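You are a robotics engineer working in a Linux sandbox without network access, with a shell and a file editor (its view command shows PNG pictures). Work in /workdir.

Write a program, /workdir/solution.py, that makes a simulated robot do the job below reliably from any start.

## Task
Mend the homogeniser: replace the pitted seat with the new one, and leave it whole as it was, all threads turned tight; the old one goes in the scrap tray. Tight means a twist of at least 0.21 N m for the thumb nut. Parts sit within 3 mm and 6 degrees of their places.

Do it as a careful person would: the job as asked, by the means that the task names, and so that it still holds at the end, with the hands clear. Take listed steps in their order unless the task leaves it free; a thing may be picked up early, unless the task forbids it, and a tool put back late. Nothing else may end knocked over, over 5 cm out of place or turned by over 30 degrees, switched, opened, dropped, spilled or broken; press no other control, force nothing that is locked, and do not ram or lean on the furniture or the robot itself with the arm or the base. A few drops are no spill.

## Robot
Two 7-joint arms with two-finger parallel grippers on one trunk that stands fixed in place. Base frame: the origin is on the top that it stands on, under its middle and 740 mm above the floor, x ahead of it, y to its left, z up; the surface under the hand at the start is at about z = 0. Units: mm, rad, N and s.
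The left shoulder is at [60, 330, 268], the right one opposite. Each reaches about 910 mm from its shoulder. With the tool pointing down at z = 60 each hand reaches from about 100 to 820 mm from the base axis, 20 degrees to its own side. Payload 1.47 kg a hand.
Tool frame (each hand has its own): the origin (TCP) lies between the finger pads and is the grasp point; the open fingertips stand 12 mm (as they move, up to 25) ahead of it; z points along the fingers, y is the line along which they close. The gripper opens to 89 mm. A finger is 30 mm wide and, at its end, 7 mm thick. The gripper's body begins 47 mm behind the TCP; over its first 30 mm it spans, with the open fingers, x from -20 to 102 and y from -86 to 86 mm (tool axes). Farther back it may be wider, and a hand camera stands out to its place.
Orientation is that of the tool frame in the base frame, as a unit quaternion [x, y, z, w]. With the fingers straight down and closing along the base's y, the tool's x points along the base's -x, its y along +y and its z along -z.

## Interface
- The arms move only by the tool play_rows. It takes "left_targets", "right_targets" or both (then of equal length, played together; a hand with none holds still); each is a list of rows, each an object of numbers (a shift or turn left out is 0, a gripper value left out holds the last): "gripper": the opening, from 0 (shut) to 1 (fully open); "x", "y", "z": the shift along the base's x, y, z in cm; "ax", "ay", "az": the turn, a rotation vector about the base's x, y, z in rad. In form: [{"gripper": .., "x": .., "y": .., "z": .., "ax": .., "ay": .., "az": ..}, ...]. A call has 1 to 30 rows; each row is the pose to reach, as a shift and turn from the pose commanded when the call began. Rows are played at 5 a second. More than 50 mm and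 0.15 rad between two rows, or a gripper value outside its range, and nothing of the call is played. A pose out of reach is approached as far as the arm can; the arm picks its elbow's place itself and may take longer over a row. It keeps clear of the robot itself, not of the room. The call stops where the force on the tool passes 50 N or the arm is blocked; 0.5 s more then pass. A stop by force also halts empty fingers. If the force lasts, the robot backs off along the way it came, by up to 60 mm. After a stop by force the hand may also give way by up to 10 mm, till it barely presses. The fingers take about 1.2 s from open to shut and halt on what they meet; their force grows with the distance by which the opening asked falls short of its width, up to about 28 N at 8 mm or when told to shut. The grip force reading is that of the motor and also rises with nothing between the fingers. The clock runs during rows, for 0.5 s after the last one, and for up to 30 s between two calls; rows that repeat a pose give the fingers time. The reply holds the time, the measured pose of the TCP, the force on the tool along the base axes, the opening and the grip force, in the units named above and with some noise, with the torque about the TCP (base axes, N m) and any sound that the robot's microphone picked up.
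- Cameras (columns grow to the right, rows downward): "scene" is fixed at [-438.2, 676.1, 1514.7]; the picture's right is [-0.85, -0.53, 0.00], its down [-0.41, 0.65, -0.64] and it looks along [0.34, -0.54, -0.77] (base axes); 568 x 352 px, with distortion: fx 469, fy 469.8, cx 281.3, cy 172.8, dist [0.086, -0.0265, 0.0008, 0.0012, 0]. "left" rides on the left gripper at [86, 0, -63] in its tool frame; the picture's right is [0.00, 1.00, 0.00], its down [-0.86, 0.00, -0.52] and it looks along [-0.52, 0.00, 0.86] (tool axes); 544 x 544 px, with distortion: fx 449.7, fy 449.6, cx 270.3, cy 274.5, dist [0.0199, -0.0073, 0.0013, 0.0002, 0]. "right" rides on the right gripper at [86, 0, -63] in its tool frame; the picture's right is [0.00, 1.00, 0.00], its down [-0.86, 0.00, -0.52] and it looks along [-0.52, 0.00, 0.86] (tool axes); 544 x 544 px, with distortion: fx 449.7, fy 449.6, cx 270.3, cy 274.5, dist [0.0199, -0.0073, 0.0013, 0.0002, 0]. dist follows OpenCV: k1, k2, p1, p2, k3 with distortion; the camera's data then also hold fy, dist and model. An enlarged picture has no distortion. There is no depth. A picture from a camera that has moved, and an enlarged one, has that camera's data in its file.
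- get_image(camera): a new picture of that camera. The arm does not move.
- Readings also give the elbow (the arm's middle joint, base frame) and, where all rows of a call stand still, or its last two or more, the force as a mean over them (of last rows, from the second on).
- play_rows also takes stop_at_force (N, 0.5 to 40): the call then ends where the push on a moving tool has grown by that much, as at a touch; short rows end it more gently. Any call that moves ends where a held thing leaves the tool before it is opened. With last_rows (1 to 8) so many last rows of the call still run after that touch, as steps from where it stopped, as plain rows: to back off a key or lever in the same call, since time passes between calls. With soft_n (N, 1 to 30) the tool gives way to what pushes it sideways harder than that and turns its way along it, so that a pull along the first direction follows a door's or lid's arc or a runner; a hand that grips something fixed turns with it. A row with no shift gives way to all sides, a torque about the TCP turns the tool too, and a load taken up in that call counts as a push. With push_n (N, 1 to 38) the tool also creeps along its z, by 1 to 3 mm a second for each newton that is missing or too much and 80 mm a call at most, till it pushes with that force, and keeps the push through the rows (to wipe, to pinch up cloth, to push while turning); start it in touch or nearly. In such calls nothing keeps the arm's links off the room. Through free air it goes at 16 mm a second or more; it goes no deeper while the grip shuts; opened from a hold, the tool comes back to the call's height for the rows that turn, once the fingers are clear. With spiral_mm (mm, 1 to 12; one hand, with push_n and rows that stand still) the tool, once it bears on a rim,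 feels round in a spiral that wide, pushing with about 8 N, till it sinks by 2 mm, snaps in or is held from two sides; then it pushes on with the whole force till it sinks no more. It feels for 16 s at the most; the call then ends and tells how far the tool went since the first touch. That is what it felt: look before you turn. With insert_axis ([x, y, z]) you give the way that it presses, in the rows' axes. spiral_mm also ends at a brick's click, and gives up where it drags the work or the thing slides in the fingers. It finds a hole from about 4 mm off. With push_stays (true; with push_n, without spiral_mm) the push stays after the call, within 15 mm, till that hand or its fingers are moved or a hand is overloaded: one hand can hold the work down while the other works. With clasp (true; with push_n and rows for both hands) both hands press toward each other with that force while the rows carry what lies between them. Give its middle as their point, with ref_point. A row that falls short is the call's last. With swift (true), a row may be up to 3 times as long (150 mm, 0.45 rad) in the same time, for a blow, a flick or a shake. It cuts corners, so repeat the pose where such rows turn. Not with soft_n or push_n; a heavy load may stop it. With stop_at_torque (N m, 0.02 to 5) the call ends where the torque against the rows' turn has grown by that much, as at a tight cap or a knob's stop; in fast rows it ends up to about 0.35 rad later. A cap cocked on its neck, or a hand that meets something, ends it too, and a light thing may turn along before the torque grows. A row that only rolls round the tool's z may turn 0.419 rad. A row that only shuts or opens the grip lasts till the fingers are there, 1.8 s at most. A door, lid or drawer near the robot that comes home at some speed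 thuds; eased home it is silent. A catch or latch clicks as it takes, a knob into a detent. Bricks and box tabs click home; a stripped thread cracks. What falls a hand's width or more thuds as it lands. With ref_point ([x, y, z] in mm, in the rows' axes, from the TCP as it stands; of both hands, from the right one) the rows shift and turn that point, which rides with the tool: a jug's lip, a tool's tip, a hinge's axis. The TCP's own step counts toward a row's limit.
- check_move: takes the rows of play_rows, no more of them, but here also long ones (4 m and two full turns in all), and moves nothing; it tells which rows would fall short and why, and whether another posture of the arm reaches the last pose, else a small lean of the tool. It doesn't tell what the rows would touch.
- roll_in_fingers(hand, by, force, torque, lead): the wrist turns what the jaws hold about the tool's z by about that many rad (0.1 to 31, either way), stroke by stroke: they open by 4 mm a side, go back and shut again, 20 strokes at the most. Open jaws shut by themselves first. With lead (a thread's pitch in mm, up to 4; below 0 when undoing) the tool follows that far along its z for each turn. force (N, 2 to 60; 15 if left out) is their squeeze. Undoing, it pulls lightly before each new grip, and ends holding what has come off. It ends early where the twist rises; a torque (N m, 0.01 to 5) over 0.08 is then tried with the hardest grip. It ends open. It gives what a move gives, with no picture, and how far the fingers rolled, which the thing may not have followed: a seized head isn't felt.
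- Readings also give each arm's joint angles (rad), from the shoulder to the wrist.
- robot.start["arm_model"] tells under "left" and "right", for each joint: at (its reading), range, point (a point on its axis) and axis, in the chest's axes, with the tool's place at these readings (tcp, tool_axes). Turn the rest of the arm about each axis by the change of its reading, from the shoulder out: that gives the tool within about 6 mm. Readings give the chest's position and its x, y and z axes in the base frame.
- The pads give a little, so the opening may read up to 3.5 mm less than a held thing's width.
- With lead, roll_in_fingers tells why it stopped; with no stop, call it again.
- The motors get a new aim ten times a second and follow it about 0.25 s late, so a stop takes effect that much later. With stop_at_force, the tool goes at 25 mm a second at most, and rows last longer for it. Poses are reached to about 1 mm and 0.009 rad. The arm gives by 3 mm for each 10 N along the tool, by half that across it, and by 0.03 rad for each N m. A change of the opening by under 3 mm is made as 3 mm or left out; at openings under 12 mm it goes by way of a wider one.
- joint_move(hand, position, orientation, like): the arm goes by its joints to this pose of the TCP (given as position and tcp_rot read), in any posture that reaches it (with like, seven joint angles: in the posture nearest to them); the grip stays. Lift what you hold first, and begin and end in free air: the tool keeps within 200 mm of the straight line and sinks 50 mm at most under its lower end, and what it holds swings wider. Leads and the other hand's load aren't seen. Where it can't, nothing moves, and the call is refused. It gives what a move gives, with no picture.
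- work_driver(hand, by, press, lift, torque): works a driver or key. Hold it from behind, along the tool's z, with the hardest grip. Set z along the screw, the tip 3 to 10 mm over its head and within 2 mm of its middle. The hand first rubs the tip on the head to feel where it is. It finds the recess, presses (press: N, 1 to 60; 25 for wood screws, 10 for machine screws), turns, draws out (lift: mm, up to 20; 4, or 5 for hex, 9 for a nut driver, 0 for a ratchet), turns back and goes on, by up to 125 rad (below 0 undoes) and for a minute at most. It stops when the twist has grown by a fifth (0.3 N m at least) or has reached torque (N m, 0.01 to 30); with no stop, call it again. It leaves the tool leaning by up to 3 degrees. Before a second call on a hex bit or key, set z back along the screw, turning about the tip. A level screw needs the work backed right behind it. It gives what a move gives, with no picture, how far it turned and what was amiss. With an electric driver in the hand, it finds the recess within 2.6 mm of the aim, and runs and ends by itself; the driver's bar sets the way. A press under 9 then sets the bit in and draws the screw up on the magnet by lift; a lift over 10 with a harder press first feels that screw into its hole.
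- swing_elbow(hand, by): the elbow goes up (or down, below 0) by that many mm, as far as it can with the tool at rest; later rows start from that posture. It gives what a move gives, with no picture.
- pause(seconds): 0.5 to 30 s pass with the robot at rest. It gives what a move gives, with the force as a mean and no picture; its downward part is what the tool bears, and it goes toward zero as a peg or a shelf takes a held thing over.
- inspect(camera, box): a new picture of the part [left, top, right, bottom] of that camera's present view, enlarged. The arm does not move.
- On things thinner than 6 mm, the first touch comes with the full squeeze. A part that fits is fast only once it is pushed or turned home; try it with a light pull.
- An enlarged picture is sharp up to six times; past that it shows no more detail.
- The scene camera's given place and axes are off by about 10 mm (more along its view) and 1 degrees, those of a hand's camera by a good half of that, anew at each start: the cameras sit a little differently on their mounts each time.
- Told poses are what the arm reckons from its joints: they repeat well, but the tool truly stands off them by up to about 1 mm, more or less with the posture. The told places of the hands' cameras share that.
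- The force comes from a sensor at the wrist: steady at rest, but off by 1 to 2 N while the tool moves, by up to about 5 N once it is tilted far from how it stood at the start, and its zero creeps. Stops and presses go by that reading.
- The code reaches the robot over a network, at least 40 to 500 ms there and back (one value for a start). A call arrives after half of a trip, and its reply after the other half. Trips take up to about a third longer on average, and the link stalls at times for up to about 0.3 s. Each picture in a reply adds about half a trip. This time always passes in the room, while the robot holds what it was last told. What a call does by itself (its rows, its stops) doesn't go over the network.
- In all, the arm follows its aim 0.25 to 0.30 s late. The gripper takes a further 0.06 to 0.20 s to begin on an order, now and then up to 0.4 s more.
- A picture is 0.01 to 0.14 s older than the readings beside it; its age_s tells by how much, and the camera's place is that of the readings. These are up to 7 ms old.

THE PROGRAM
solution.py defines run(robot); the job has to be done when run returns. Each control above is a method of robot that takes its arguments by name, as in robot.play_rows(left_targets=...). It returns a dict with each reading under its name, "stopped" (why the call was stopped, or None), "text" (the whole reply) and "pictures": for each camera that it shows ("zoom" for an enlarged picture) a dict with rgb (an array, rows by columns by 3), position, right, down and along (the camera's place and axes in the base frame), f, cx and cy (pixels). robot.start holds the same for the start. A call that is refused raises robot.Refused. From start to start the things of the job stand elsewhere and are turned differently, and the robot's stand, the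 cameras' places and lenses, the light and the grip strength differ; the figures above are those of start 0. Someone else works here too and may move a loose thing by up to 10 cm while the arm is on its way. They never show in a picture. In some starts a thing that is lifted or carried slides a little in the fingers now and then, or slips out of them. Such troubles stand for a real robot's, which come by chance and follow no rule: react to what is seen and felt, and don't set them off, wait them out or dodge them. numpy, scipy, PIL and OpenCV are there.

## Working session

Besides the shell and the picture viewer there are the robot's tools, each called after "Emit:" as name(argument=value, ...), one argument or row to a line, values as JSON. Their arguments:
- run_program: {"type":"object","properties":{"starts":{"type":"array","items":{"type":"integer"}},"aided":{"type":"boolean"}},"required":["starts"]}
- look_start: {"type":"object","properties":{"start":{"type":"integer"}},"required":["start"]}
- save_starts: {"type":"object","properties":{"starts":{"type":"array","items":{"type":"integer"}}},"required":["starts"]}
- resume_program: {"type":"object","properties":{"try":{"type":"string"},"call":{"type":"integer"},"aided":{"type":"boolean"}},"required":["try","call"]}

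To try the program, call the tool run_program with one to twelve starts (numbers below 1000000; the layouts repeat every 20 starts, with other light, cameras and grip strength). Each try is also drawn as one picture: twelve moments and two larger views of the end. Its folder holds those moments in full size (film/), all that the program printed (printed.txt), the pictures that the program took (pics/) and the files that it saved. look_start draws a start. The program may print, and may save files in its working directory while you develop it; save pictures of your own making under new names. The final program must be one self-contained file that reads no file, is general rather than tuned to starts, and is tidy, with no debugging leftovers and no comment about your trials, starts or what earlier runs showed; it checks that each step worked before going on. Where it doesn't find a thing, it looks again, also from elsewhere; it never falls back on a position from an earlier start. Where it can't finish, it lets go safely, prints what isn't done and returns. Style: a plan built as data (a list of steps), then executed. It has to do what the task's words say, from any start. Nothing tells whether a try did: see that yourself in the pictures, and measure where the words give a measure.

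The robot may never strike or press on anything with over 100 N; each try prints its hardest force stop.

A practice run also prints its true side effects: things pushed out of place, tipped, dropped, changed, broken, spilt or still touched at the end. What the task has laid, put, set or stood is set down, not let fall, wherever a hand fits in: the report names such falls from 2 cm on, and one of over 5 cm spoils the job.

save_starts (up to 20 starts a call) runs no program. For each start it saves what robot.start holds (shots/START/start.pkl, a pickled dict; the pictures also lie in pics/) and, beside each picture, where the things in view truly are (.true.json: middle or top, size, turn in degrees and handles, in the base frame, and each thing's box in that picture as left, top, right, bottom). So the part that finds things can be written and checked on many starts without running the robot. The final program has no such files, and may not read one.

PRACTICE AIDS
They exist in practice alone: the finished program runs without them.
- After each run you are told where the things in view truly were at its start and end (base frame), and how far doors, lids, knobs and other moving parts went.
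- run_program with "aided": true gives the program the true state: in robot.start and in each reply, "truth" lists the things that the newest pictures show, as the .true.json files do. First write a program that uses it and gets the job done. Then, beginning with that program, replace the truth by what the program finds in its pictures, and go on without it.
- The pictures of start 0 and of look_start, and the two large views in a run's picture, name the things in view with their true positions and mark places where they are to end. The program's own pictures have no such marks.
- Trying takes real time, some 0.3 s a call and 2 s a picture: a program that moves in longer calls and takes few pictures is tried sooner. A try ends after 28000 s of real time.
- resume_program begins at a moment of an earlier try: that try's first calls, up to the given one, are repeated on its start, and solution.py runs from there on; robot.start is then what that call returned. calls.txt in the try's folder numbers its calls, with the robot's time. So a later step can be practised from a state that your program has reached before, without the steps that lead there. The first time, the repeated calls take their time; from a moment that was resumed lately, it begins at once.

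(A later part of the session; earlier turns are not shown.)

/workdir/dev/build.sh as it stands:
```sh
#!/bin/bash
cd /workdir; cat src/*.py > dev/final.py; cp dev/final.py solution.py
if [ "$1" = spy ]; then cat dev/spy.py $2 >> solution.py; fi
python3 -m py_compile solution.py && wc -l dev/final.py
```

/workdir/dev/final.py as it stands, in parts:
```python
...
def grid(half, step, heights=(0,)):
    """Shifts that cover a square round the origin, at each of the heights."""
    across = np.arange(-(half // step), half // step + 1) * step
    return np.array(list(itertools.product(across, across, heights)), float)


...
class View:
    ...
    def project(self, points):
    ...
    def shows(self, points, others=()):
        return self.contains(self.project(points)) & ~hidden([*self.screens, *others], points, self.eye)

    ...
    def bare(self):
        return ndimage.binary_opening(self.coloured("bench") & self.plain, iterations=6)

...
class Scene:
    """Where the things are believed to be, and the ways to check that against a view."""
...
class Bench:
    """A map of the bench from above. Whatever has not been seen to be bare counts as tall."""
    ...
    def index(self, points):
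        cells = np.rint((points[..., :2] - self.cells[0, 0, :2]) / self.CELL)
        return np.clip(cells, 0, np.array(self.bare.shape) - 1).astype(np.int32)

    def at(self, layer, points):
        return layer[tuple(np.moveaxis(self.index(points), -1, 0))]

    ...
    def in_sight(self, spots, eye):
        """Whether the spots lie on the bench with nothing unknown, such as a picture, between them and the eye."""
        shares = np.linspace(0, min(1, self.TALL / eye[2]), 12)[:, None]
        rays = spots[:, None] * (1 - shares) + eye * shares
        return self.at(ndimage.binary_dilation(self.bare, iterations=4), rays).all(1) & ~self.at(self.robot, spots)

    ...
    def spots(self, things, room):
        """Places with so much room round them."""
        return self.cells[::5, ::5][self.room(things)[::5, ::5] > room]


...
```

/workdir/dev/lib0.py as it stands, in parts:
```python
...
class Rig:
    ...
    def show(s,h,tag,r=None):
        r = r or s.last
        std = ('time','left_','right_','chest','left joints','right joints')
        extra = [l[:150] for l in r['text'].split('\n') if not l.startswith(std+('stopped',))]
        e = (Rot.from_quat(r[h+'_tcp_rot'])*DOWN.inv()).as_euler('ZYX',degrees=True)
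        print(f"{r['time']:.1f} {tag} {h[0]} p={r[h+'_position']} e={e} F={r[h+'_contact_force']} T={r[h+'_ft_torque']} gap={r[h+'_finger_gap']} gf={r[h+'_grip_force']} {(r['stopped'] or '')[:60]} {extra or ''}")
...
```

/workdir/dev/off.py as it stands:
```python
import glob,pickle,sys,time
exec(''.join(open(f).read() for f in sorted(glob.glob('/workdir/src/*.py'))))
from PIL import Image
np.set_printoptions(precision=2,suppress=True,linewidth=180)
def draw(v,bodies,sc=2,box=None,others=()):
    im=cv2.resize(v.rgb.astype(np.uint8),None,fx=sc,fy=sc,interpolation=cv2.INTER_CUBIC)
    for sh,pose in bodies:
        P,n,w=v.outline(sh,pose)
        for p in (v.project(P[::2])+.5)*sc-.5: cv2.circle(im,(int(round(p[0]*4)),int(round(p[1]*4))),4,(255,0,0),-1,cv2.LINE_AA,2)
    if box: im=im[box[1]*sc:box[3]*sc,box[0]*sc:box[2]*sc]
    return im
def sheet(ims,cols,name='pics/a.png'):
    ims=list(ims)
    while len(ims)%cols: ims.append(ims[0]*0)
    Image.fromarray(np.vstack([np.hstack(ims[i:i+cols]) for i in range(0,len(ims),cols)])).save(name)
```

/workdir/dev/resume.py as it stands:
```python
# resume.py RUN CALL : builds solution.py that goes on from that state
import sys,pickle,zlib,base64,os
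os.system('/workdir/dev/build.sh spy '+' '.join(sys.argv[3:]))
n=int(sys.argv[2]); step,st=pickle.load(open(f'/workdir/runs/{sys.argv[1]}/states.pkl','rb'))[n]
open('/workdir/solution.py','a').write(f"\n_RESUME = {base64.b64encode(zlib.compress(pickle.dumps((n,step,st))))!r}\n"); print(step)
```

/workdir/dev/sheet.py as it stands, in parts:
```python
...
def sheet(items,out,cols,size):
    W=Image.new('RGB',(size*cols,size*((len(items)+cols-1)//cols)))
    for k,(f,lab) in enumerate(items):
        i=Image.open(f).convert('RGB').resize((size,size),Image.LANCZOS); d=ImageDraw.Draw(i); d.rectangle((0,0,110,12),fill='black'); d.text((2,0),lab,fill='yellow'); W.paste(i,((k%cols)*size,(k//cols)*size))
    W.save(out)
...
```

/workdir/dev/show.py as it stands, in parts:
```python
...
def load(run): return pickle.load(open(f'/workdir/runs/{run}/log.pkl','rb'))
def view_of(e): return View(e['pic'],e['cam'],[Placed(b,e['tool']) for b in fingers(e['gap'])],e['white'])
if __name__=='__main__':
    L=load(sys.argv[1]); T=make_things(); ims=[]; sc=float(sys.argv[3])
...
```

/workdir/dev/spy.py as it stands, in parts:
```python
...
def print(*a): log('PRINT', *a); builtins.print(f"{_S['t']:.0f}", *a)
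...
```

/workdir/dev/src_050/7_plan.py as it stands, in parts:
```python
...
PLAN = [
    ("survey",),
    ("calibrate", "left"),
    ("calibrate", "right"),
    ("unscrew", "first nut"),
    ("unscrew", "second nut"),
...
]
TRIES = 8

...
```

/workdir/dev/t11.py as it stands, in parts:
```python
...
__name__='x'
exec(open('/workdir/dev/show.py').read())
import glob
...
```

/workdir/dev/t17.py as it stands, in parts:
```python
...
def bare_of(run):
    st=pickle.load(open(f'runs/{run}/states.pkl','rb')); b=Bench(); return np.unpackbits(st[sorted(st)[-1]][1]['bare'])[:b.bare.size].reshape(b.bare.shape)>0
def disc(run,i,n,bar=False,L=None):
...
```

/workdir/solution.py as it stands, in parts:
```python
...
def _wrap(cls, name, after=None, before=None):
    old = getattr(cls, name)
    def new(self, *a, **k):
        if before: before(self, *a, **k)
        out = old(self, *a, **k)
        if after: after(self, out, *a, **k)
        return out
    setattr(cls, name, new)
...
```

```bash
cd /workdir; cat > dev/t19.py <<'E'
exec(open('/workdir/dev/show.py').read().split("if __name__")[0])
run='052_start110'; L=load(run); S=pickle.load(open(f'runs/{run}/states.pkl','rb'))
step,st=S[345]; sc=Scene(); b=sc.bench; b.bare=np.unpackbits(st['bare'])[:b.bare.size].reshape(b.bare.shape)>0
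im=np.dstack([b.bare*160]*3).astype(np.uint8); im[ndimage.binary_dilation(b.bare,iterations=4)&~b.bare]=(90,90,160); im[b.robot]=(200,120,0)
def mark(p,c): i=b.index(np.array(p,float)); im[i[0]-1:i[0]+2,i[1]-1:i[1]+2]=c
mark((314,-224,0),(255,0,0)); mark((330,-221,0),(255,0,255)); mark((235,-236,0),(0,255,0))
for k in (38,39,40,41,42,43,46): e=L[k]; mark(e['cam'][:3,3],(255,255,0)); print(k,e['cam'][:3,3],b.in_sight(np.array([[314,-224,0.],[330,-221,0]]),e['cam'][:3,3]))
im=cv2.resize(im[::-1,::-1][30:260,100:450],None,fx=3,fy=3,interpolation=cv2.INTER_NEAREST)
pics=np.hstack([cv2.resize(np.asarray(L[k]['pic']['rgb']),(350,350)) for k in (39,40,41)])
Image.fromarray(np.vstack([im,pics])).save('/tmp/a.png')
E
python3 dev/t19.py; cat runs/051_start110/pics/482_right.json
```

```text
38 [ 274.79 -314.8   253.7 ] [ True  True]
39 [ 281.46 -143.59  186.1 ] [ True  True]
40 [ 348.07 -303.73  185.34] [False False]
41 [ 249.21 -235.1   346.23] [ True  True]
42 [ 345.24 -304.83  185.71] [False False]
43 [ 248.65 -235.64  346.64] [ True  True]
46 [ 394.16 -193.26  185.13] [False False]
{"position": [405.2, -178.0, 191.6], "right": [0.4992, -0.8664, 0.0034], "down": [-0.7394, -0.424, 0.5229], "along": [-0.4517, -0.2636, -0.8524], "f": 449.7, "cx": 270.3, "cy": 274.5, "fy": 449.6, "dist": [0.0199, -0.0073, 0.0013, 0.0002, 0], "model": "radial", "age_s": 0.046}
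```

View /tmp/a.png

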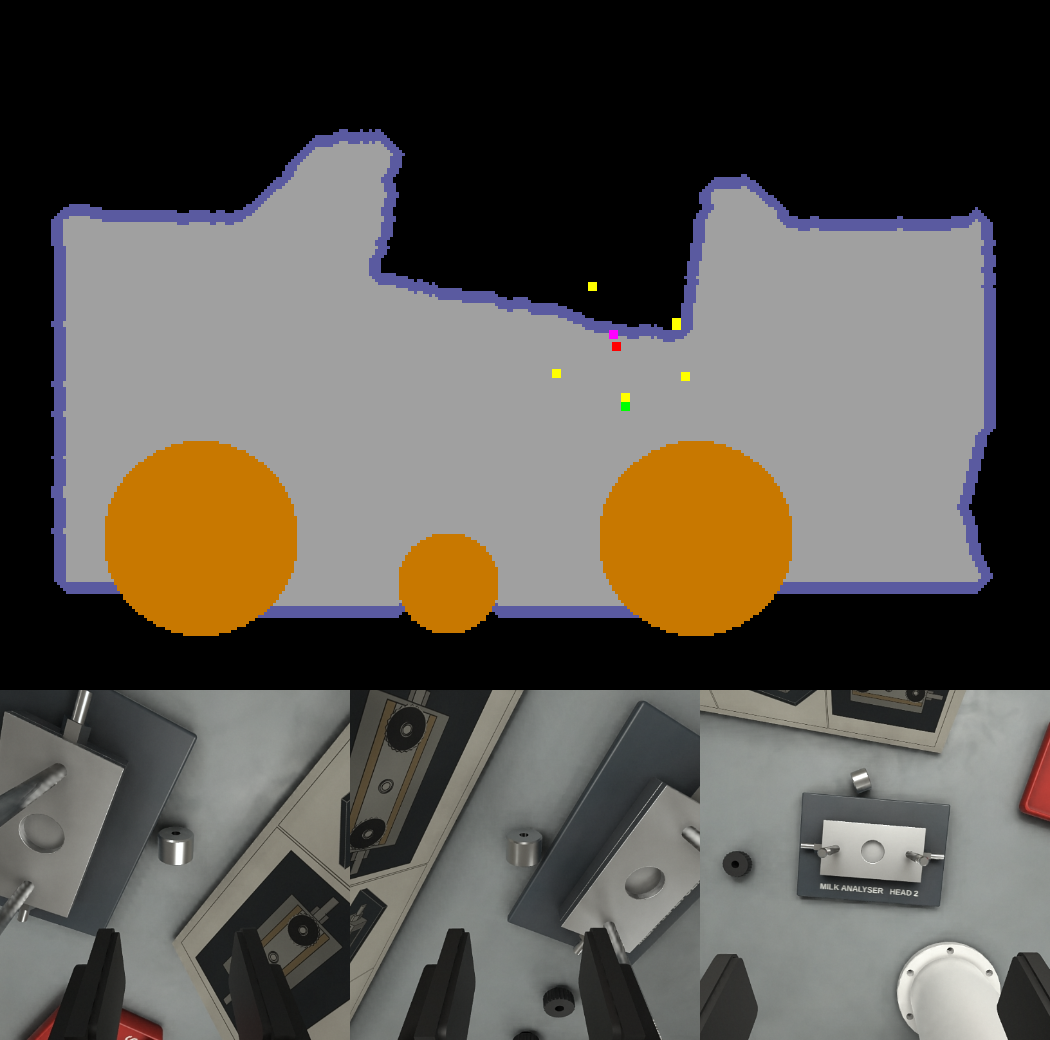

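```bash
cd /workdir; python3 - <<'E'
import sys; sys.path.insert(0,'/workdir/dev'); from ed import sub
sub('4','''        """Whether the spots lie on the bench with nothing unknown, such as a picture, between them and the eye."""
        shares = np.linspace(0, min(1, self.TALL / eye[2]), 12)[:, None]
        rays = spots[:, None] * (1 - shares) + eye * shares
        return self.at(ndimage.binary_dilation(self.bare, iterations=4), rays).all(1) & ~self.at(self.robot, spots)
''','''        """Whether the spots lie on the bench with nothing unknown between them and the eye.
        What is unknown is taken to slope up from its edge here, as a leaflet with pictures of the parts does."""
        shares = np.linspace(0, min(1, self.TALL / eye[2]), 12)[:, None]
        rays = spots[:, None] * (1 - shares) + eye * shares
        slopes = 2 * (ndimage.distance_transform_edt(~self.bare) * self.CELL - 20)
        return (rays[..., 2] >= self.at(slopes, rays)).all(1) & ~self.at(self.robot, spots)
''')
sub('6','''                if missing is thing:
                    return
        raise Trouble''','''                if missing is thing:
                    return
        thing.dead_ends = []
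        raise Trouble''')
E
cat > dev/t20.py <<'E'
exec(open('/workdir/dev/show.py').read().split("if __name__")[0])
ims=[]
for run,ks in (('052_start110',(39,40,41,46)),('046_start94',None),('048_start4',None),('048_start16',None),('048_start2',None)):
    L=load(run); S=pickle.load(open(f'runs/{run}/states.pkl','rb')); step,st=S[max(S)]; b=Bench(); b.bare=np.unpackbits(st['bare'])[:b.bare.size].reshape(b.bare.shape)>0
    if ks is None:
        def unknown(e):
            v=view_of(e); sp=grid(1.3*v.eye[2],12)+(*v.eye[:2],0); sp=sp[v.shows(sp)&(sp[:,0]>250)]; return (~b.at(b.bare,sp)).sum()/v.eye[2]**2
        c=[k for k in range(len(L)) if L[k]['tag'].split()[0] not in ('survey','calibrate')][-45:]; c=sorted(c,key=lambda k:-unknown(L[k])); ks=[]
        for k in c:
            if all(np.linalg.norm(L[k]['cam'][:3,3]-L[j]['cam'][:3,3])>90 for j in ks): ks.append(k)
        ks=ks[:4]
    for k in ks:
        v=view_of(L[k]); sp=grid(1.3*v.eye[2],v.eye[2]/35)+(*v.eye[:2],0); sp=sp[v.shows(sp)]; im=v.rgb.astype(np.uint8).copy()
        for p in v.project(sp[b.in_sight(sp,v.eye)]+(0,0,10)): cv2.circle(im,tuple(p.astype(int)),2,(0,255,0),-1)
        ims.append(cv2.resize(im,(300,300),interpolation=cv2.INTER_AREA))
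sheet(ims,5,'/tmp/a.png')
E
python3 dev/t20.py
```

```text
(no output)
```

View /tmp/a.png

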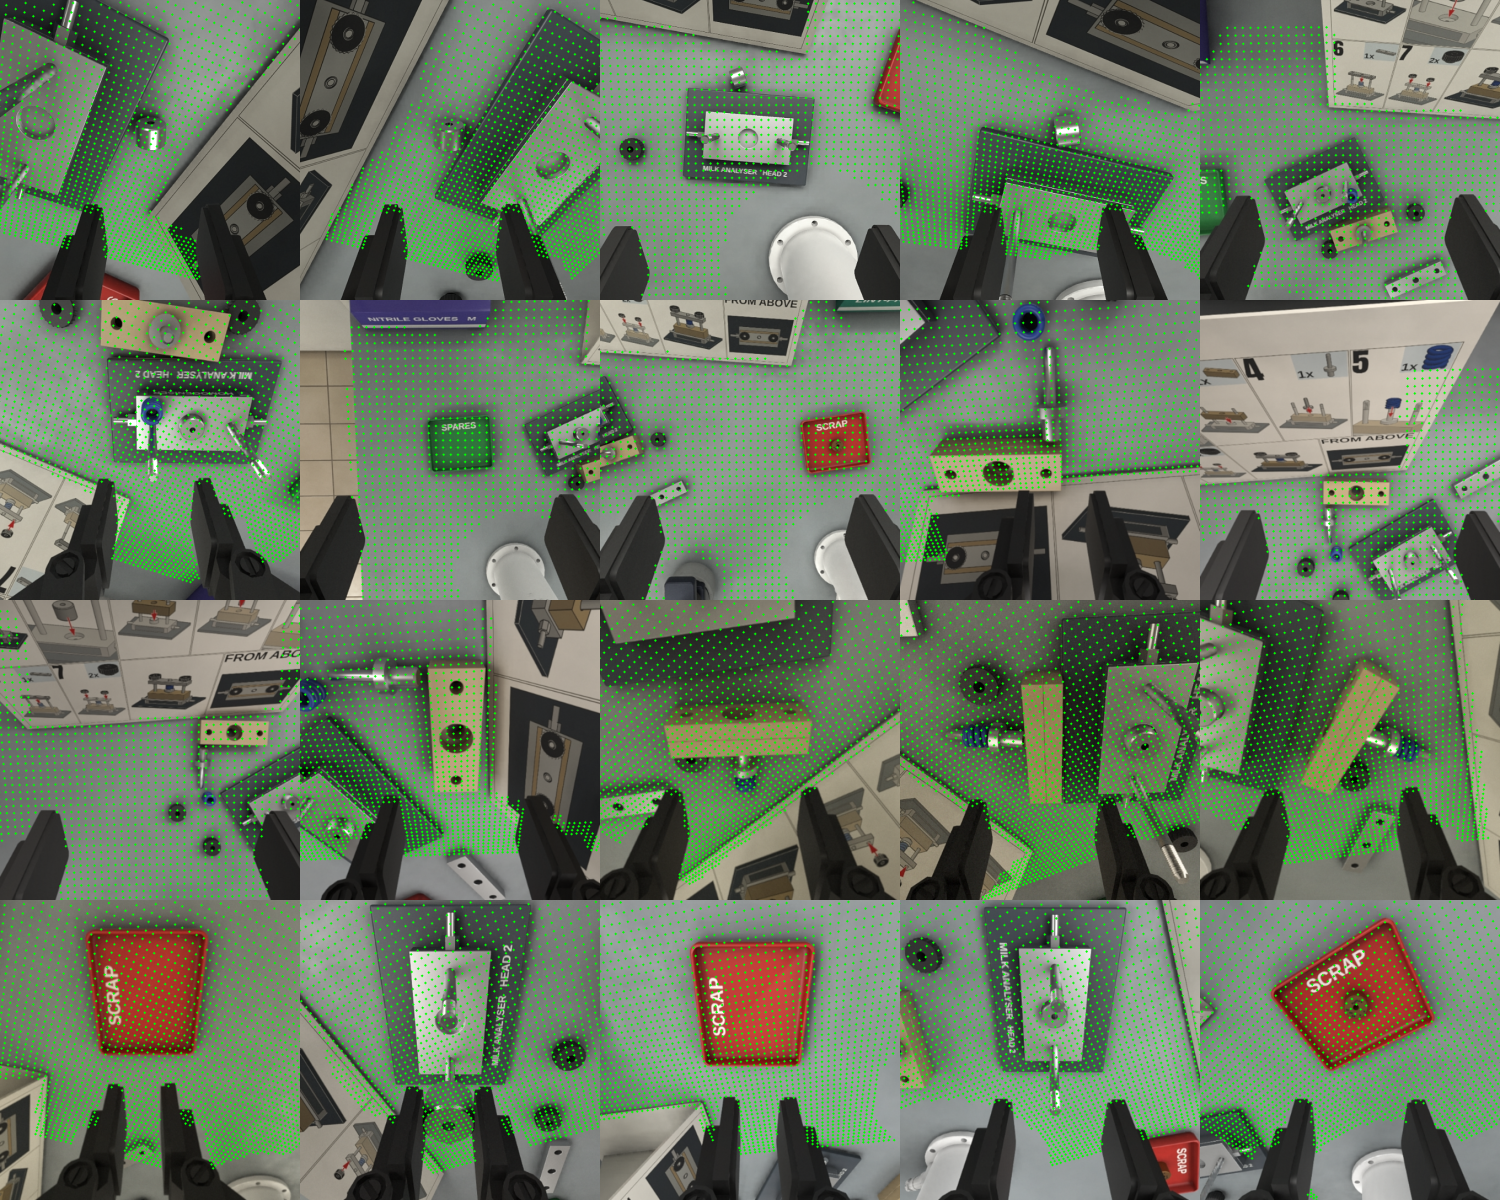

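```bash
cd /workdir; python3 - <<'E'
import sys; sys.path.insert(0,'/workdir/dev'); from ed import sub
sub('4','''        What is unknown is taken to slope up from its edge here, as a leaflet with pictures of the parts does."""''',
'''        The unknown is taken to slope up and away from the robot, as a leaflet with pictures of the parts does."""''')
sub('4','''        slopes = 2 * (ndimage.distance_transform_edt(~self.bare) * self.CELL - 20)
        return (rays[..., 2] >= self.at(slopes, rays)).all(1) & ~self.at(self.robot, spots)
''','''        ahead = self.cells[..., 0]
        edge = np.maximum.accumulate(np.where(ndimage.binary_dilation(self.bare, iterations=5), ahead, -np.inf))
        return (rays[..., 2] >= 2 * self.at(ahead - edge, rays)).all(1) & ~self.at(self.robot, spots)
''')
E
python3 dev/t20.py
```

```text
(no output)
```

View /tmp/a.png

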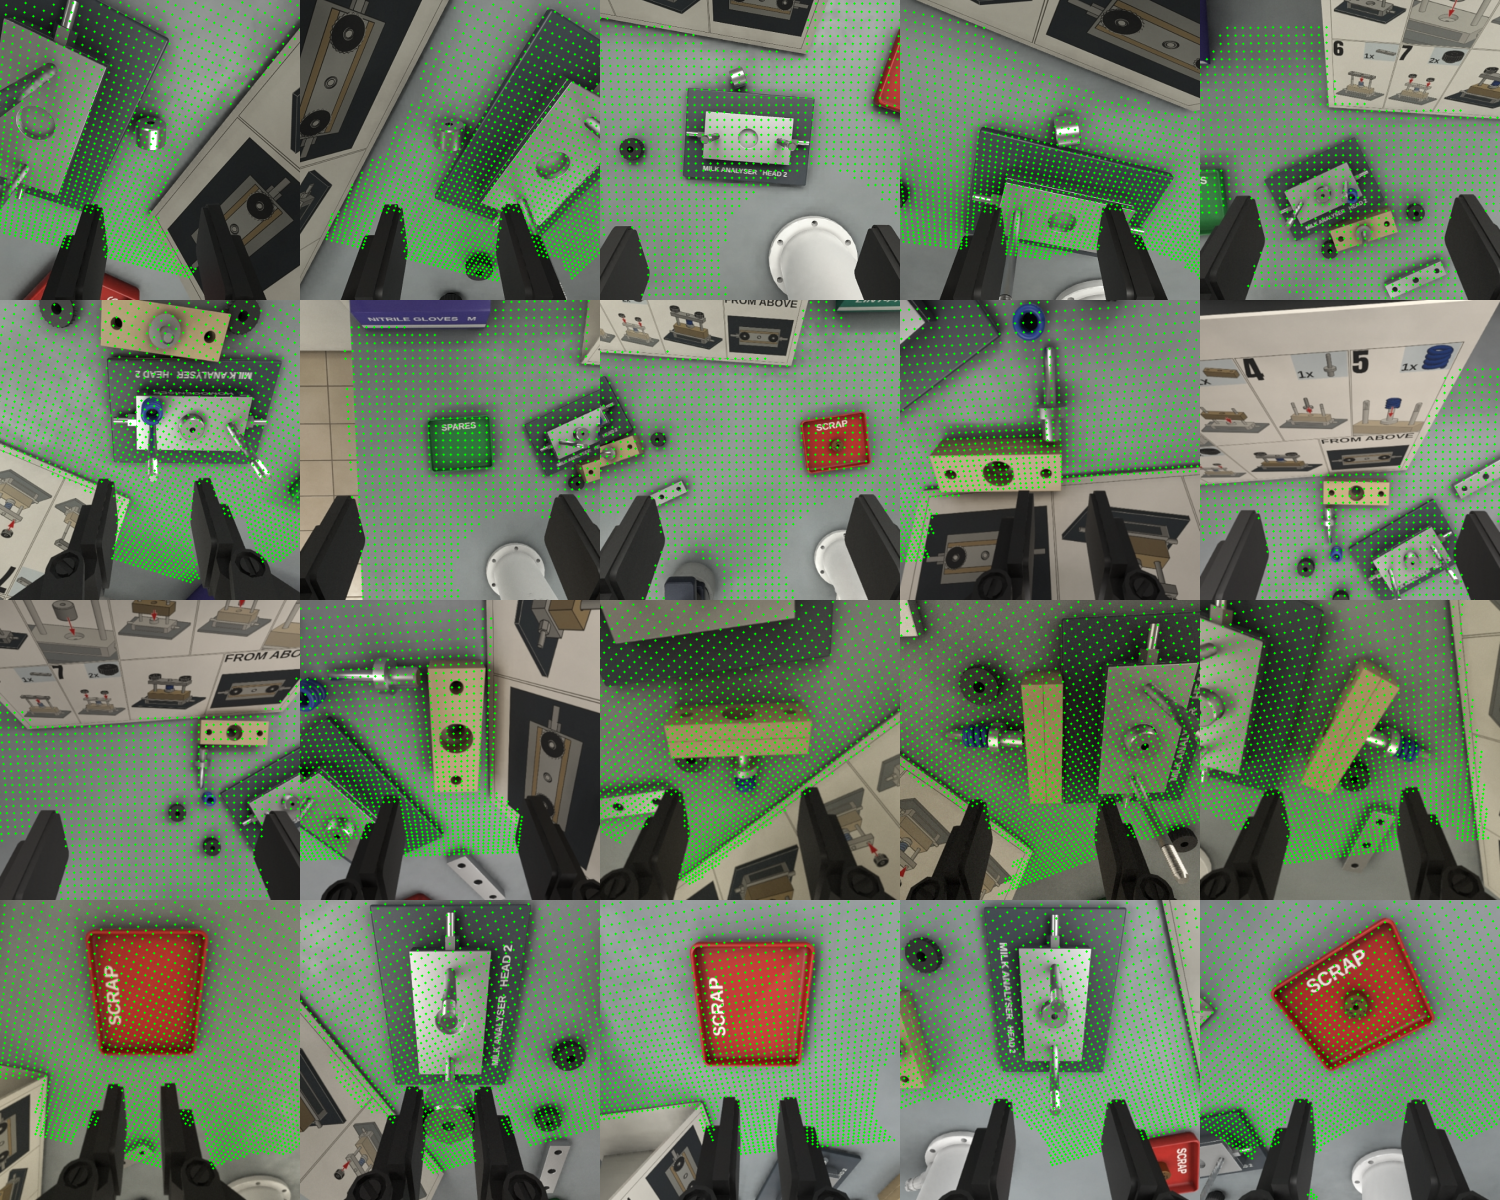

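```bash
cd /workdir; python3 dev/resume.py 052_start110 345; echo "_EXTRA = ([], 1); TRIES = 3" >> solution.py
```

```text
1564 dev/final.py
('fit', 'new seat')
```

Emit:
resume_program(
  try="052_start110",
  call=345,
  aided=true,
)

```text
start 110: the program ran to its end; ended at 999 s after 61 calls; force stops 0; side effects: none; picture: runs/053_start110/film.png
truly, at the start (base frame, mm): homogeniser block middle [233.0, -235.0, 61.0], turned -96.0 degrees; new seat middle [298.0, 318.0, 13.0], turned -90.0 degrees; valve guide middle [233.0, -236.0, 44.0], turned -96.0 degrees; valve plunger middle [233.0, -235.0, 77.0], turned -96.0 degrees; yoke middle [234.0, -235.0, 100.0], turned -96.0 degrees; thumb nut middle [237.0, -196.0, 114.0], turned -96.0 degrees; thumb nut middle [229.0, -275.0, 114.0], turned -96.0 degrees; scrap top [314.0, -484.0, 4.0], turned -108.0 degrees; leaflet middle [475.0, -123.0, 133.0], turned -99.0 degrees; scrap tray middle [314.0, -484.0, 9.0], turned -108.0 degrees; wipes pack middle [585.0, -570.0, 38.0], turned -90.0 degrees
truly, at the end (base frame, mm): homogeniser block middle [235.0, -237.0, 61.0], turned -95.0 degrees; new seat middle [235.0, -237.0, 33.0], turned -89.0 degrees; valve guide middle [139.0, 59.0, 14.0], turned -95.0 degrees; valve plunger middle [139.0, 59.0, 43.0], turned -95.0 degrees; valve spring middle [139.0, 59.0, 48.0], turned -95.0 degrees; yoke middle [241.0, 99.0, 6.0], turned -95.0 degrees; thumb nut middle [220.0, -81.0, 9.0], turned 153.0 degrees; thumb nut middle [221.0, -1.0, 9.0], turned 59.0 degrees; pitted seat middle [315.0, -485.0, 13.0], turned 178.0 degrees; scrap top [314.0, -484.0, 4.0], turned -108.0 degrees; scrap tray middle [314.0, -484.0, 9.0], turned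 -108.0 degrees; wipes pack middle [585.0, -570.0, 38.0], turned -90.0 degrees
999 The homogeniser is mended.
```

```bash
cd /workdir; sed -i 's/^TRIES = 8/TRIES = 10/' src/7_plan.py; cat > dev/cap.py <<'E'

del PLAN[15:]
def _cap(hand, *a, **k):
    if _S['t'] > 1750: raise RuntimeError('capped')
_wrap(Hand, 'look', before=_cap)
E
dev/build.sh spy dev/cap.py; tail -8 solution.py; cat dev/build.sh
```

```text
1564 dev/final.py
    try: _run(spy)
    except Exception: print(traceback.format_exc()[-900:])
    finally: pickle.dump(_SHOTS, open('log.pkl', 'wb')); pickle.dump(_STATES, open('states.pkl', 'wb'))

del PLAN[15:]
def _cap(hand, *a, **k):
    if _S['t'] > 1750: raise RuntimeError('capped')
_wrap(Hand, 'look', before=_cap)
#!/bin/bash
cd /workdir; cat src/*.py > dev/final.py; cp dev/final.py solution.py
if [ "$1" = spy ]; then cat dev/spy.py $2 >> solution.py; fi
python3 -m py_compile solution.py && wc -l dev/final.py
```

Emit:
run_program(
  starts=[81,84,87,89,91,94,102,103,110,117,118,119],
  aided=true,
)

```text
start 81: the program ran to its end; ended at 784 s after 411 calls; force stops 0; side effects: none; picture: runs/054_start81/film.png
truly, at the start (base frame, mm): homogeniser block middle [298.0, -115.0, 61.0], turned -74.0 degrees; new seat middle [348.0, 299.0, 13.0], turned -88.0 degrees; valve guide middle [298.0, -115.0, 44.0], turned -74.0 degrees; valve plunger middle [298.0, -115.0, 77.0], turned -74.0 degrees; valve spring middle [298.0, -115.0, 82.0], turned -74.0 degrees; yoke middle [298.0, -115.0, 100.0], turned -73.0 degrees; thumb nut middle [287.0, -77.0, 114.0], turned -74.0 degrees; thumb nut middle [309.0, -154.0, 114.0], turned -74.0 degrees; scrap top [330.0, -428.0, 4.0], turned -103.0 degrees; leaflet middle [521.0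, -72.0, 133.0], turned -83.0 degrees; scrap tray middle [330.0, -428.0, 9.0], turned -103.0 degrees; wipes pack middle [635.0, -520.0, 38.0], turned -90.0 degrees
truly, at the end (base frame, mm): homogeniser block middle [297.0, -115.0, 61.0], turned -74.0 degrees; new seat middle [298.0, -116.0, 33.0], turned -157.0 degrees; valve guide middle [298.0, -115.0, 44.0], turned -74.0 degrees; valve plunger middle [298.0, -115.0, 77.0], turned -74.0 degrees; valve spring middle [298.0, -114.0, 82.0], turned -74.0 degrees; yoke middle [297.0, -116.0, 100.0], turned -74.0 degrees; thumb nut middle [286.0, -77.0, 122.0], turned -17.0 degrees; thumb nut middle [308.0, -154.0, 122.0], turned -91.0 degrees; pitted seat middle [332.0, -429.0, 13.0], turned 167.0 degrees; scrap top [330.0, -428.0, 4.0], turned -103.0 degrees; scrap tray middle [330.0, -428.0, 9.0], turned -103.0 degrees
784 The homogeniser is mended.

start 84: the program ran to its end; ended at 720 s after 404 calls; force stops 0; side effects: none; picture: runs/054_start84/film.png
truly, at the start (base frame, mm): homogeniser block middle [326.0, -195.0, 61.0], turned -59.0 degrees; new seat middle [348.0, 379.0, 13.0], turned -90.0 degrees; valve guide middle [326.0, -195.0, 44.0], turned -59.0 degrees; valve plunger middle [326.0, -195.0, 77.0], turned -59.0 degrees; valve spring middle [326.0, -195.0, 82.0], turned -59.0 degrees; yoke middle [326.0, -195.0, 100.0], turned -59.0 degrees; thumb nut middle [305.0, -161.0, 114.0], turned -59.0 degrees; thumb nut middle [347.0, -230.0, 114.0], turned -59.0 degrees; scrap top [376.0, -442.0, 4.0], turned -55.0 degrees; leaflet middle [552.0, 26.0, 133.0], turned -86.0 degrees; scrap tray middle [376.0, -442.0, 9.0], turned -55.0 degrees
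truly, at the end (base frame, mm): homogeniser block middle [326.0, -195.0, 61.0], turned -59.0 degrees; new seat middle [326.0, -195.0, 33.0], turned -148.0 degrees; valve guide middle [326.0, -194.0, 44.0], turned -59.0 degrees; valve plunger middle [326.0, -195.0, 77.0], turned -59.0 degrees; valve spring middle [326.0, -195.0, 82.0], turned -59.0 degrees; yoke middle [327.0, -195.0, 100.0], turned -59.0 degrees; thumb nut middle [305.0, -161.0, 122.0], turned 51.0 degrees; thumb nut middle [347.0, -230.0, 122.0], turned -116.0 degrees; pitted seat middle [377.0, -443.0, 13.0], turned 8.0 degrees; scrap top [376.0, -442.0, 4.0], turned -55.0 degrees; scrap tray middle [376.0, -442.0, 9.0], turned -55.0 degrees
473 scrap pitted seat: the pitted seat slipped out of the fingers
720 The homogeniser is mended.

start 87: the program ran to its end; ended at 942 s after 458 calls; force stops 0; side effects: none; picture: runs/054_start87/film.png
truly, at the start (base frame, mm): homogeniser block middle [336.0, -179.0, 61.0], turned -136.0 degrees; new seat middle [373.0, 222.0, 13.0], turned -91.0 degrees; valve guide middle [336.0, -179.0, 44.0], turned -136.0 degrees; valve plunger middle [337.0, -179.0, 77.0], turned -136.0 degrees; valve spring middle [337.0, -179.0, 82.0], turned -136.0 degrees; yoke middle [337.0, -179.0, 100.0], turned -136.0 degrees; thumb nut middle [365.0, -151.0, 114.0], turned -136.0 degrees; thumb nut middle [308.0, -207.0, 114.0], turned -136.0 degrees; scrap top [347.0, -598.0, 4.0], turned -123.0 degrees; scrap tray middle [347.0, -598.0, 9.0], turned -123.0 degrees; leaflet middle [598.0, -262.0, 133.0], turned -89.0 degrees; wipes pack middle [635.0, -670.0, 38.0], turned -90.0 degrees; spares tray middle [381.0, 221.0, 9.0], turned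 -91.0 degrees
truly, at the end (base frame, mm): homogeniser block middle [324.0, -202.0, 61.0], turned -142.0 degrees; new seat middle [323.0, -202.0, 33.0], turned -83.0 degrees; valve guide middle [324.0, -202.0, 44.0], turned -142.0 degrees; valve plunger middle [324.0, -201.0, 77.0], turned -142.0 degrees; yoke middle [324.0, -201.0, 100.0], turned -143.0 degrees; thumb nut middle [356.0, -177.0, 122.0], turned -95.0 degrees; thumb nut middle [292.0, -226.0, 122.0], turned 58.0 degrees; pitted seat middle [349.0, -600.0, 13.0], turned 154.0 degrees; scrap top [347.0, -599.0, 4.0], turned -123.0 degrees; scrap tray middle [347.0, -599.0, 9.0], turned -123.0 degrees
620 fit new seat: the new seat slipped out of the fingers
678 fit new seat: the new seat slipped out of the fingers
942 The homogeniser is mended.

start 89: the program ran to its end; ended at 960 s after 437 calls; force stops 0; side effects: none; picture: runs/054_start89/film.png
truly, at the start (base frame, mm): homogeniser block middle [256.0, -240.0, 61.0], turned -93.0 degrees; new seat middle [312.0, 273.0, 13.0], turned -90.0 degrees; valve guide middle [256.0, -240.0, 44.0], turned -93.0 degrees; valve plunger middle [256.0, -240.0, 77.0], turned -93.0 degrees; yoke middle [256.0, -240.0, 100.0], turned -92.0 degrees; thumb nut middle [258.0, -200.0, 114.0], turned -93.0 degrees; thumb nut middle [254.0, -280.0, 114.0], turned -93.0 degrees; scrap top [283.0, -561.0, 4.0], turned -106.0 degrees; scrap tray middle [283.0, -561.0, 9.0], turned -106.0 degrees; leaflet middle [503.0, -150.0, 133.0], turned -110.0 degrees; wipes pack middle [585.0, -620.0, 38.0], turned -90.0 degrees
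truly, at the end (base frame, mm): homogeniser block middle [256.0, -240.0, 61.0], turned -93.0 degrees; new seat middle [256.0, -240.0, 33.0], turned -82.0 degrees; valve guide middle [256.0, -239.0, 44.0], turned -93.0 degrees; valve plunger middle [256.0, -239.0, 77.0], turned -93.0 degrees; yoke middle [256.0, -239.0, 100.0], turned -93.0 degrees; thumb nut middle [258.0, -200.0, 122.0], turned -58.0 degrees; thumb nut middle [254.0, -280.0, 122.0], turned -11.0 degrees; pitted seat middle [284.0, -563.0, 13.0], turned 134.0 degrees; scrap top [283.0, -562.0, 4.0], turned -106.0 degrees; scrap tray middle [283.0, -562.0, 9.0], turned -106.0 degrees; wipes pack middle [585.0, -620.0, 38.0], turned -90.0 degrees
676 fit new seat: the new seat slipped out of the fingers
960 The homogeniser is mended.

start 91: the program ran to its end; ended at 788 s after 404 calls; force stops 0; side effects: none; picture: runs/054_start91/film.png
truly, at the start (base frame, mm): homogeniser block middle [193.0, 137.0, 61.0], turned -127.0 degrees; new seat middle [366.0, 316.0, 13.0], turned -83.0 degrees; valve guide middle [193.0, 137.0, 44.0], turned -127.0 degrees; valve plunger middle [193.0, 137.0, 77.0], turned -127.0 degrees; valve spring middle [193.0, 137.0, 82.0], turned -127.0 degrees; yoke middle [194.0, 137.0, 100.0], turned -127.0 degrees; thumb nut middle [217.0, 169.0, 114.0], turned -127.0 degrees; thumb nut middle [169.0, 105.0, 114.0], turned -127.0 degrees; scrap top [387.0, -439.0, 4.0], turned -91.0 degrees; leaflet middle [591.0, -160.0, 133.0], turned -84.0 degrees; spares tray middle [374.0, 317.0, 9.0], turned -83.0 degrees; glove pack middle [635.0, 420.0, 38.0], turned -90.0 degrees
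truly, at the end (base frame, mm): homogeniser block middle [193.0, 137.0, 61.0], turned -127.0 degrees; valve guide middle [194.0, 137.0, 44.0], turned -126.0 degrees; valve plunger middle [194.0, 137.0, 77.0], turned -127.0 degrees; yoke middle [193.0, 137.0, 100.0], turned -127.0 degrees; thumb nut middle [217.0, 169.0, 122.0], turned 151.0 degrees; thumb nut middle [169.0, 105.0, 122.0], turned 136.0 degrees; pitted seat middle [387.0, -440.0, 13.0], turned 149.0 degrees; scrap top [387.0, -439.0, 4.0], turned -91.0 degrees; scrap tray middle [387.0, -439.0, 9.0], turned -91.0 degrees
788 The homogeniser is mended.

start 94: the program ran to its end; ended at 804 s after 403 calls; force stops 0; side effects: none; picture: runs/054_start94/film.png
truly, at the start (base frame, mm): homogeniser block middle [361.0, 216.0, 61.0], turned -65.0 degrees; new seat middle [333.0, 449.0, 13.0], turned -86.0 degrees; valve guide middle [361.0, 216.0, 44.0], turned -65.0 degrees; valve plunger middle [361.0, 216.0, 77.0], turned -65.0 degrees; yoke middle [361.0, 216.0, 100.0], turned -65.0 degrees; thumb nut middle [344.0, 252.0, 114.0], turned -65.0 degrees; thumb nut middle [378.0, 179.0, 114.0], turned -65.0 degrees; scrap top [312.0, -304.0, 4.0], turned -81.0 degrees; leaflet middle [581.0, -11.0, 133.0], turned -94.0 degrees; spares tray middle [341.0, 450.0, 9.0], turned -86.0 degrees; glove pack middle [635.0, 520.0, 38.0], turned -90.0 degrees; scrap tray middle [312.0, -304.0, 9.0], turned -81.0 degrees
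truly, at the end (base frame, mm): homogeniser block middle [361.0, 216.0, 61.0], turned -65.0 degrees; valve guide middle [362.0, 215.0, 44.0], turned -65.0 degrees; valve plunger middle [362.0, 215.0, 77.0], turned -65.0 degrees; yoke middle [362.0, 215.0, 100.0], turned -65.0 degrees; thumb nut middle [344.0, 252.0, 122.0], turned -175.0 degrees; thumb nut middle [378.0, 179.0, 122.0], turned -144.0 degrees; pitted seat middle [314.0, -305.0, 13.0], turned -171.0 degrees; scrap top [313.0, -304.0, 4.0], turned -81.0 degrees; spares tray middle [341.0, 450.0, 9.0], turned -86.0 degrees
804 The homogeniser is mended.

start 102: the program ran to its end; ended at 709 s after 392 calls; force stops 0; side effects: none; picture: runs/054_start102/film.png
truly, at the start (base frame, mm): homogeniser block middle [289.0, -150.0, 61.0], turned -115.0 degrees; valve guide middle [289.0, -150.0, 44.0], turned -115.0 degrees; valve plunger middle [289.0, -150.0, 77.0], turned -115.0 degrees; valve spring middle [289.0, -150.0, 82.0], turned -115.0 degrees; yoke middle [289.0, -150.0, 100.0], turned -115.0 degrees; thumb nut middle [306.0, -114.0, 114.0], turned -115.0 degrees; thumb nut middle [272.0, -186.0, 114.0], turned -115.0 degrees; scrap top [328.0, -466.0, 4.0], turned -99.0 degrees; scrap tray middle [328.0, -466.0, 9.0], turned -99.0 degrees; wipes pack middle [585.0, -570.0, 38.0], turned -90.0 degrees; leaflet middle [505.0, -133.0, 133.0], turned -89.0 degrees
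truly, at the end (base frame, mm): homogeniser block middle [289.0, -150.0, 61.0], turned -115.0 degrees; new seat middle [289.0, -150.0, 33.0], turned 155.0 degrees; valve guide middle [289.0, -150.0, 44.0], turned -115.0 degrees; valve plunger middle [289.0, -150.0, 77.0], turned -115.0 degrees; valve spring middle [289.0, -150.0, 82.0], turned -115.0 degrees; yoke middle [290.0, -150.0, 100.0], turned -115.0 degrees; thumb nut middle [306.0, -114.0, 122.0], turned -147.0 degrees; thumb nut middle [272.0, -186.0, 122.0], turned 102.0 degrees; pitted seat middle [330.0, -467.0, 13.0], turned 150.0 degrees; scrap top [328.0, -466.0, 4.0], turned -99.0 degrees; scrap tray middle [328.0, -466.0, 9.0], turned -99.0 degrees; wipes pack middle [585.0, -570.0, 38.0], turned -90.0 degrees
709 The homogeniser is mended.

start 103: the program ran to its end; ended at 718 s after 390 calls; force stops 0; side effects: none; picture: runs/054_start103/film.png
truly, at the start (base frame, mm): homogeniser block middle [334.0, -244.0, 61.0], turned -123.0 degrees; new seat middle [349.0, 235.0, 13.0], turned -88.0 degrees; valve guide middle [334.0, -244.0, 44.0], turned -123.0 degrees; valve plunger middle [334.0, -244.0, 77.0], turned -123.0 degrees; valve spring middle [334.0, -244.0, 82.0], turned -123.0 degrees; yoke middle [334.0, -244.0, 100.0], turned -123.0 degrees; thumb nut middle [356.0, -211.0, 114.0], turned -123.0 degrees; thumb nut middle [312.0, -277.0, 114.0], turned -123.0 degrees; scrap top [372.0, -533.0, 4.0], turned -64.0 degrees; leaflet middle [583.0, -127.0, 133.0], turned -98.0 degrees; scrap tray middle [372.0, -533.0, 9.0], turned -64.0 degrees; wipes pack middle [635.0, -620.0, 38.0], turned -90.0 degrees; spares tray middle [357.0, 235.0, 9.0],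 turned -88.0 degrees
truly, at the end (base frame, mm): homogeniser block middle [334.0, -244.0, 61.0], turned -123.0 degrees; valve guide middle [335.0, -244.0, 44.0], turned -123.0 degrees; valve plunger middle [334.0, -244.0, 77.0], turned -123.0 degrees; valve spring middle [335.0, -244.0, 82.0], turned -123.0 degrees; yoke middle [335.0, -244.0, 100.0], turned -123.0 degrees; thumb nut middle [356.0, -211.0, 122.0], turned -86.0 degrees; thumb nut middle [312.0, -277.0, 122.0], turned 8.0 degrees; pitted seat middle [373.0, -533.0, 13.0], turned 146.0 degrees; scrap top [372.0, -533.0, 4.0], turned -64.0 degrees; scrap tray middle [372.0, -533.0, 9.0], turned -64.0 degrees
718 The homogeniser is mended.

start 110: the program ran to its end; ended at 1071 s after 444 calls; force stops 0; side effects: none; picture: runs/054_start110/film.png
truly, at the start (base frame, mm): homogeniser block middle [233.0, -235.0, 61.0], turned -96.0 degrees; new seat middle [298.0, 318.0, 13.0], turned -90.0 degrees; valve guide middle [233.0, -236.0, 44.0], turned -96.0 degrees; valve plunger middle [233.0, -235.0, 77.0], turned -96.0 degrees; yoke middle [234.0, -235.0, 100.0], turned -96.0 degrees; thumb nut middle [237.0, -196.0, 114.0], turned -96.0 degrees; thumb nut middle [229.0, -275.0, 114.0], turned -96.0 degrees; scrap top [314.0, -484.0, 4.0], turned -108.0 degrees; leaflet middle [475.0, -123.0, 133.0], turned -99.0 degrees; scrap tray middle [314.0, -484.0, 9.0], turned -108.0 degrees; wipes pack middle [585.0, -570.0, 38.0], turned -90.0 degrees
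truly, at the end (base frame, mm): homogeniser block middle [233.0, -235.0, 61.0], turned -96.0 degrees; valve guide middle [234.0, -236.0, 44.0], turned -95.0 degrees; valve plunger middle [234.0, -236.0, 77.0], turned -95.0 degrees; yoke middle [233.0, -236.0, 100.0], turned -96.0 degrees; thumb nut middle [237.0, -196.0, 122.0], turned -58.0 degrees; thumb nut middle [229.0, -275.0, 122.0], turned -118.0 degrees; pitted seat middle [317.0, -483.0, 13.0], turned 163.0 degrees; scrap top [314.0, -484.0, 4.0], turned -108.0 degrees; scrap tray middle [314.0, -484.0, 9.0], turned -108.0 degrees; wipes pack middle [585.0, -570.0, 38.0], turned -90.0 degrees
765 fit new seat: the new seat slipped out of the fingers
1071 The homogeniser is mended.

start 117: the program ran to its end; ended at 866 s after 415 calls; force stops 0; side effects: none; picture: runs/054_start117/film.png
truly, at the start (base frame, mm): homogeniser block middle [124.0, -27.0, 61.0], turned -92.0 degrees; valve guide middle [124.0, -27.0, 44.0], turned -92.0 degrees; valve plunger middle [124.0, -27.0, 77.0], turned -92.0 degrees; valve spring middle [124.0, -27.0, 82.0], turned -92.0 degrees; yoke middle [124.0, -27.0, 100.0], turned -92.0 degrees; thumb nut middle [125.0, 13.0, 114.0], turned -92.0 degrees; thumb nut middle [123.0, -67.0, 114.0], turned -92.0 degrees; scrap top [343.0, -158.0, 4.0], turned -113.0 degrees; scrap tray middle [343.0, -158.0, 9.0], turned -113.0 degrees; wipes pack middle [585.0, -270.0, 38.0], turned -90.0 degrees; leaflet middle [537.0, 259.0, 133.0], turned -102.0 degrees
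truly, at the end (base frame, mm): homogeniser block middle [124.0, -27.0, 61.0], turned -91.0 degrees; valve guide middle [124.0, -28.0, 44.0], turned -91.0 degrees; valve plunger middle [124.0, -27.0, 77.0], turned -91.0 degrees; valve spring middle [124.0, -27.0, 82.0], turned -91.0 degrees; yoke middle [123.0, -28.0, 100.0], turned -91.0 degrees; thumb nut middle [125.0, 13.0, 122.0], turned 132.0 degrees; thumb nut middle [123.0, -67.0, 122.0], turned 133.0 degrees; folded blue t-shirt middle [99.0, -662.0, 29.0], turned -89.0 degrees; glove pack middle [585.0, 670.0, 38.0], turned -90.0 degrees
625 fit new seat: the new seat slipped out of the fingers
866 The homogeniser is mended.

start 118: the program ran to its end; ended at 962 s after 455 calls; force stops 1, the hardest at 50 N; side effects: none; picture: runs/054_start118/film.png
truly, at the start (base frame, mm): homogeniser block middle [296.0, 233.0, 61.0], turned -102.0 degrees; new seat middle [313.0, 528.0, 13.0], turned -87.0 degrees; valve guide middle [296.0, 233.0, 44.0], turned -102.0 degrees; valve plunger middle [296.0, 233.0, 77.0], turned -102.0 degrees; valve spring middle [296.0, 233.0, 82.0], turned -102.0 degrees; yoke middle [297.0, 233.0, 100.0], turned -102.0 degrees; thumb nut middle [304.0, 272.0, 114.0], turned -102.0 degrees; thumb nut middle [288.0, 193.0, 114.0], turned -102.0 degrees; leaflet middle [540.0, 53.0, 133.0], turned -80.0 degrees; spares tray middle [321.0, 528.0, 9.0], turned -87.0 degrees
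truly, at the end (base frame, mm): homogeniser block middle [296.0, 232.0, 61.0], turned -102.0 degrees; valve guide middle [296.0, 232.0, 44.0], turned -102.0 degrees; valve plunger middle [296.0, 231.0, 77.0], turned -100.0 degrees; valve spring middle [297.0, 231.0, 82.0], turned -101.0 degrees; yoke middle [296.0, 232.0, 100.0], turned -102.0 degrees; thumb nut middle [304.0, 272.0, 122.0], turned 29.0 degrees; thumb nut middle [288.0, 193.0, 122.0], turned -45.0 degrees; pitted seat middle [324.0, -276.0, 13.0], turned -156.0 degrees; scrap top [323.0, -277.0, 4.0], turned -96.0 degrees; spares tray middle [321.0, 536.0, 9.0], turned -90.0 degrees; glove pack middle [585.0, 570.0, 38.0], turned -90.0 degrees
608 fit new seat: the new seat slipped out of the fingers
674 fit new seat: the left hand could not go on (stopped in row 16 (left hand): the force on the tool passed its limit at 50 N (the readings are from after the stop); the commanded pose is now the measured one)
682 free hand : something is in the way where the new seat is to stand
962 The homogeniser is mended.

start 119: the program ran to its end; ended at 770 s after 419 calls; force stops 0; side effects: none; picture: runs/054_start119/film.png
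truly, at the start (base frame, mm): homogeniser block middle [157.0, 72.0, 61.0], turned -126.0 degrees; new seat middle [300.0, 305.0, 13.0], turned -93.0 degrees; valve guide middle [157.0, 72.0, 44.0], turned -126.0 degrees; yoke middle [157.0, 72.0, 100.0], turned -126.0 degrees; thumb nut middle [181.0, 105.0, 114.0], turned -126.0 degrees; thumb nut middle [133.0, 40.0, 114.0], turned -126.0 degrees; scrap top [322.0, -457.0, 4.0], turned -73.0 degrees; glove pack middle [585.0, 370.0, 38.0], turned -90.0 degrees; leaflet middle [545.0, -2.0, 133.0], turned -91.0 degrees; spares tray middle [308.0, 305.0, 9.0], turned -93.0 degrees; scrap tray middle [322.0, -457.0, 9.0], turned -73.0 degrees
truly, at the end (base frame, mm): homogeniser block middle [157.0, 72.0, 61.0], turned -126.0 degrees; valve guide middle [157.0, 73.0, 44.0], turned -126.0 degrees; valve plunger middle [157.0, 73.0, 77.0], turned -126.0 degrees; yoke middle [157.0, 73.0, 100.0], turned -126.0 degrees; thumb nut middle [181.0, 105.0, 122.0], turned -76.0 degrees; thumb nut middle [133.0, 40.0, 122.0], turned 42.0 degrees; pitted seat middle [323.0, -458.0, 13.0], turned 161.0 degrees; scrap top [323.0, -457.0, 4.0], turned -73.0 degrees; scrap tray middle [323.0, -457.0, 9.0], turned -73.0 degrees; wipes pack middle [585.0, -570.0, 38.0], turned -90.0 degrees
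498 scrap pitted seat: the pitted seat slipped out of the fingers
770 The homogeniser is mended.
```

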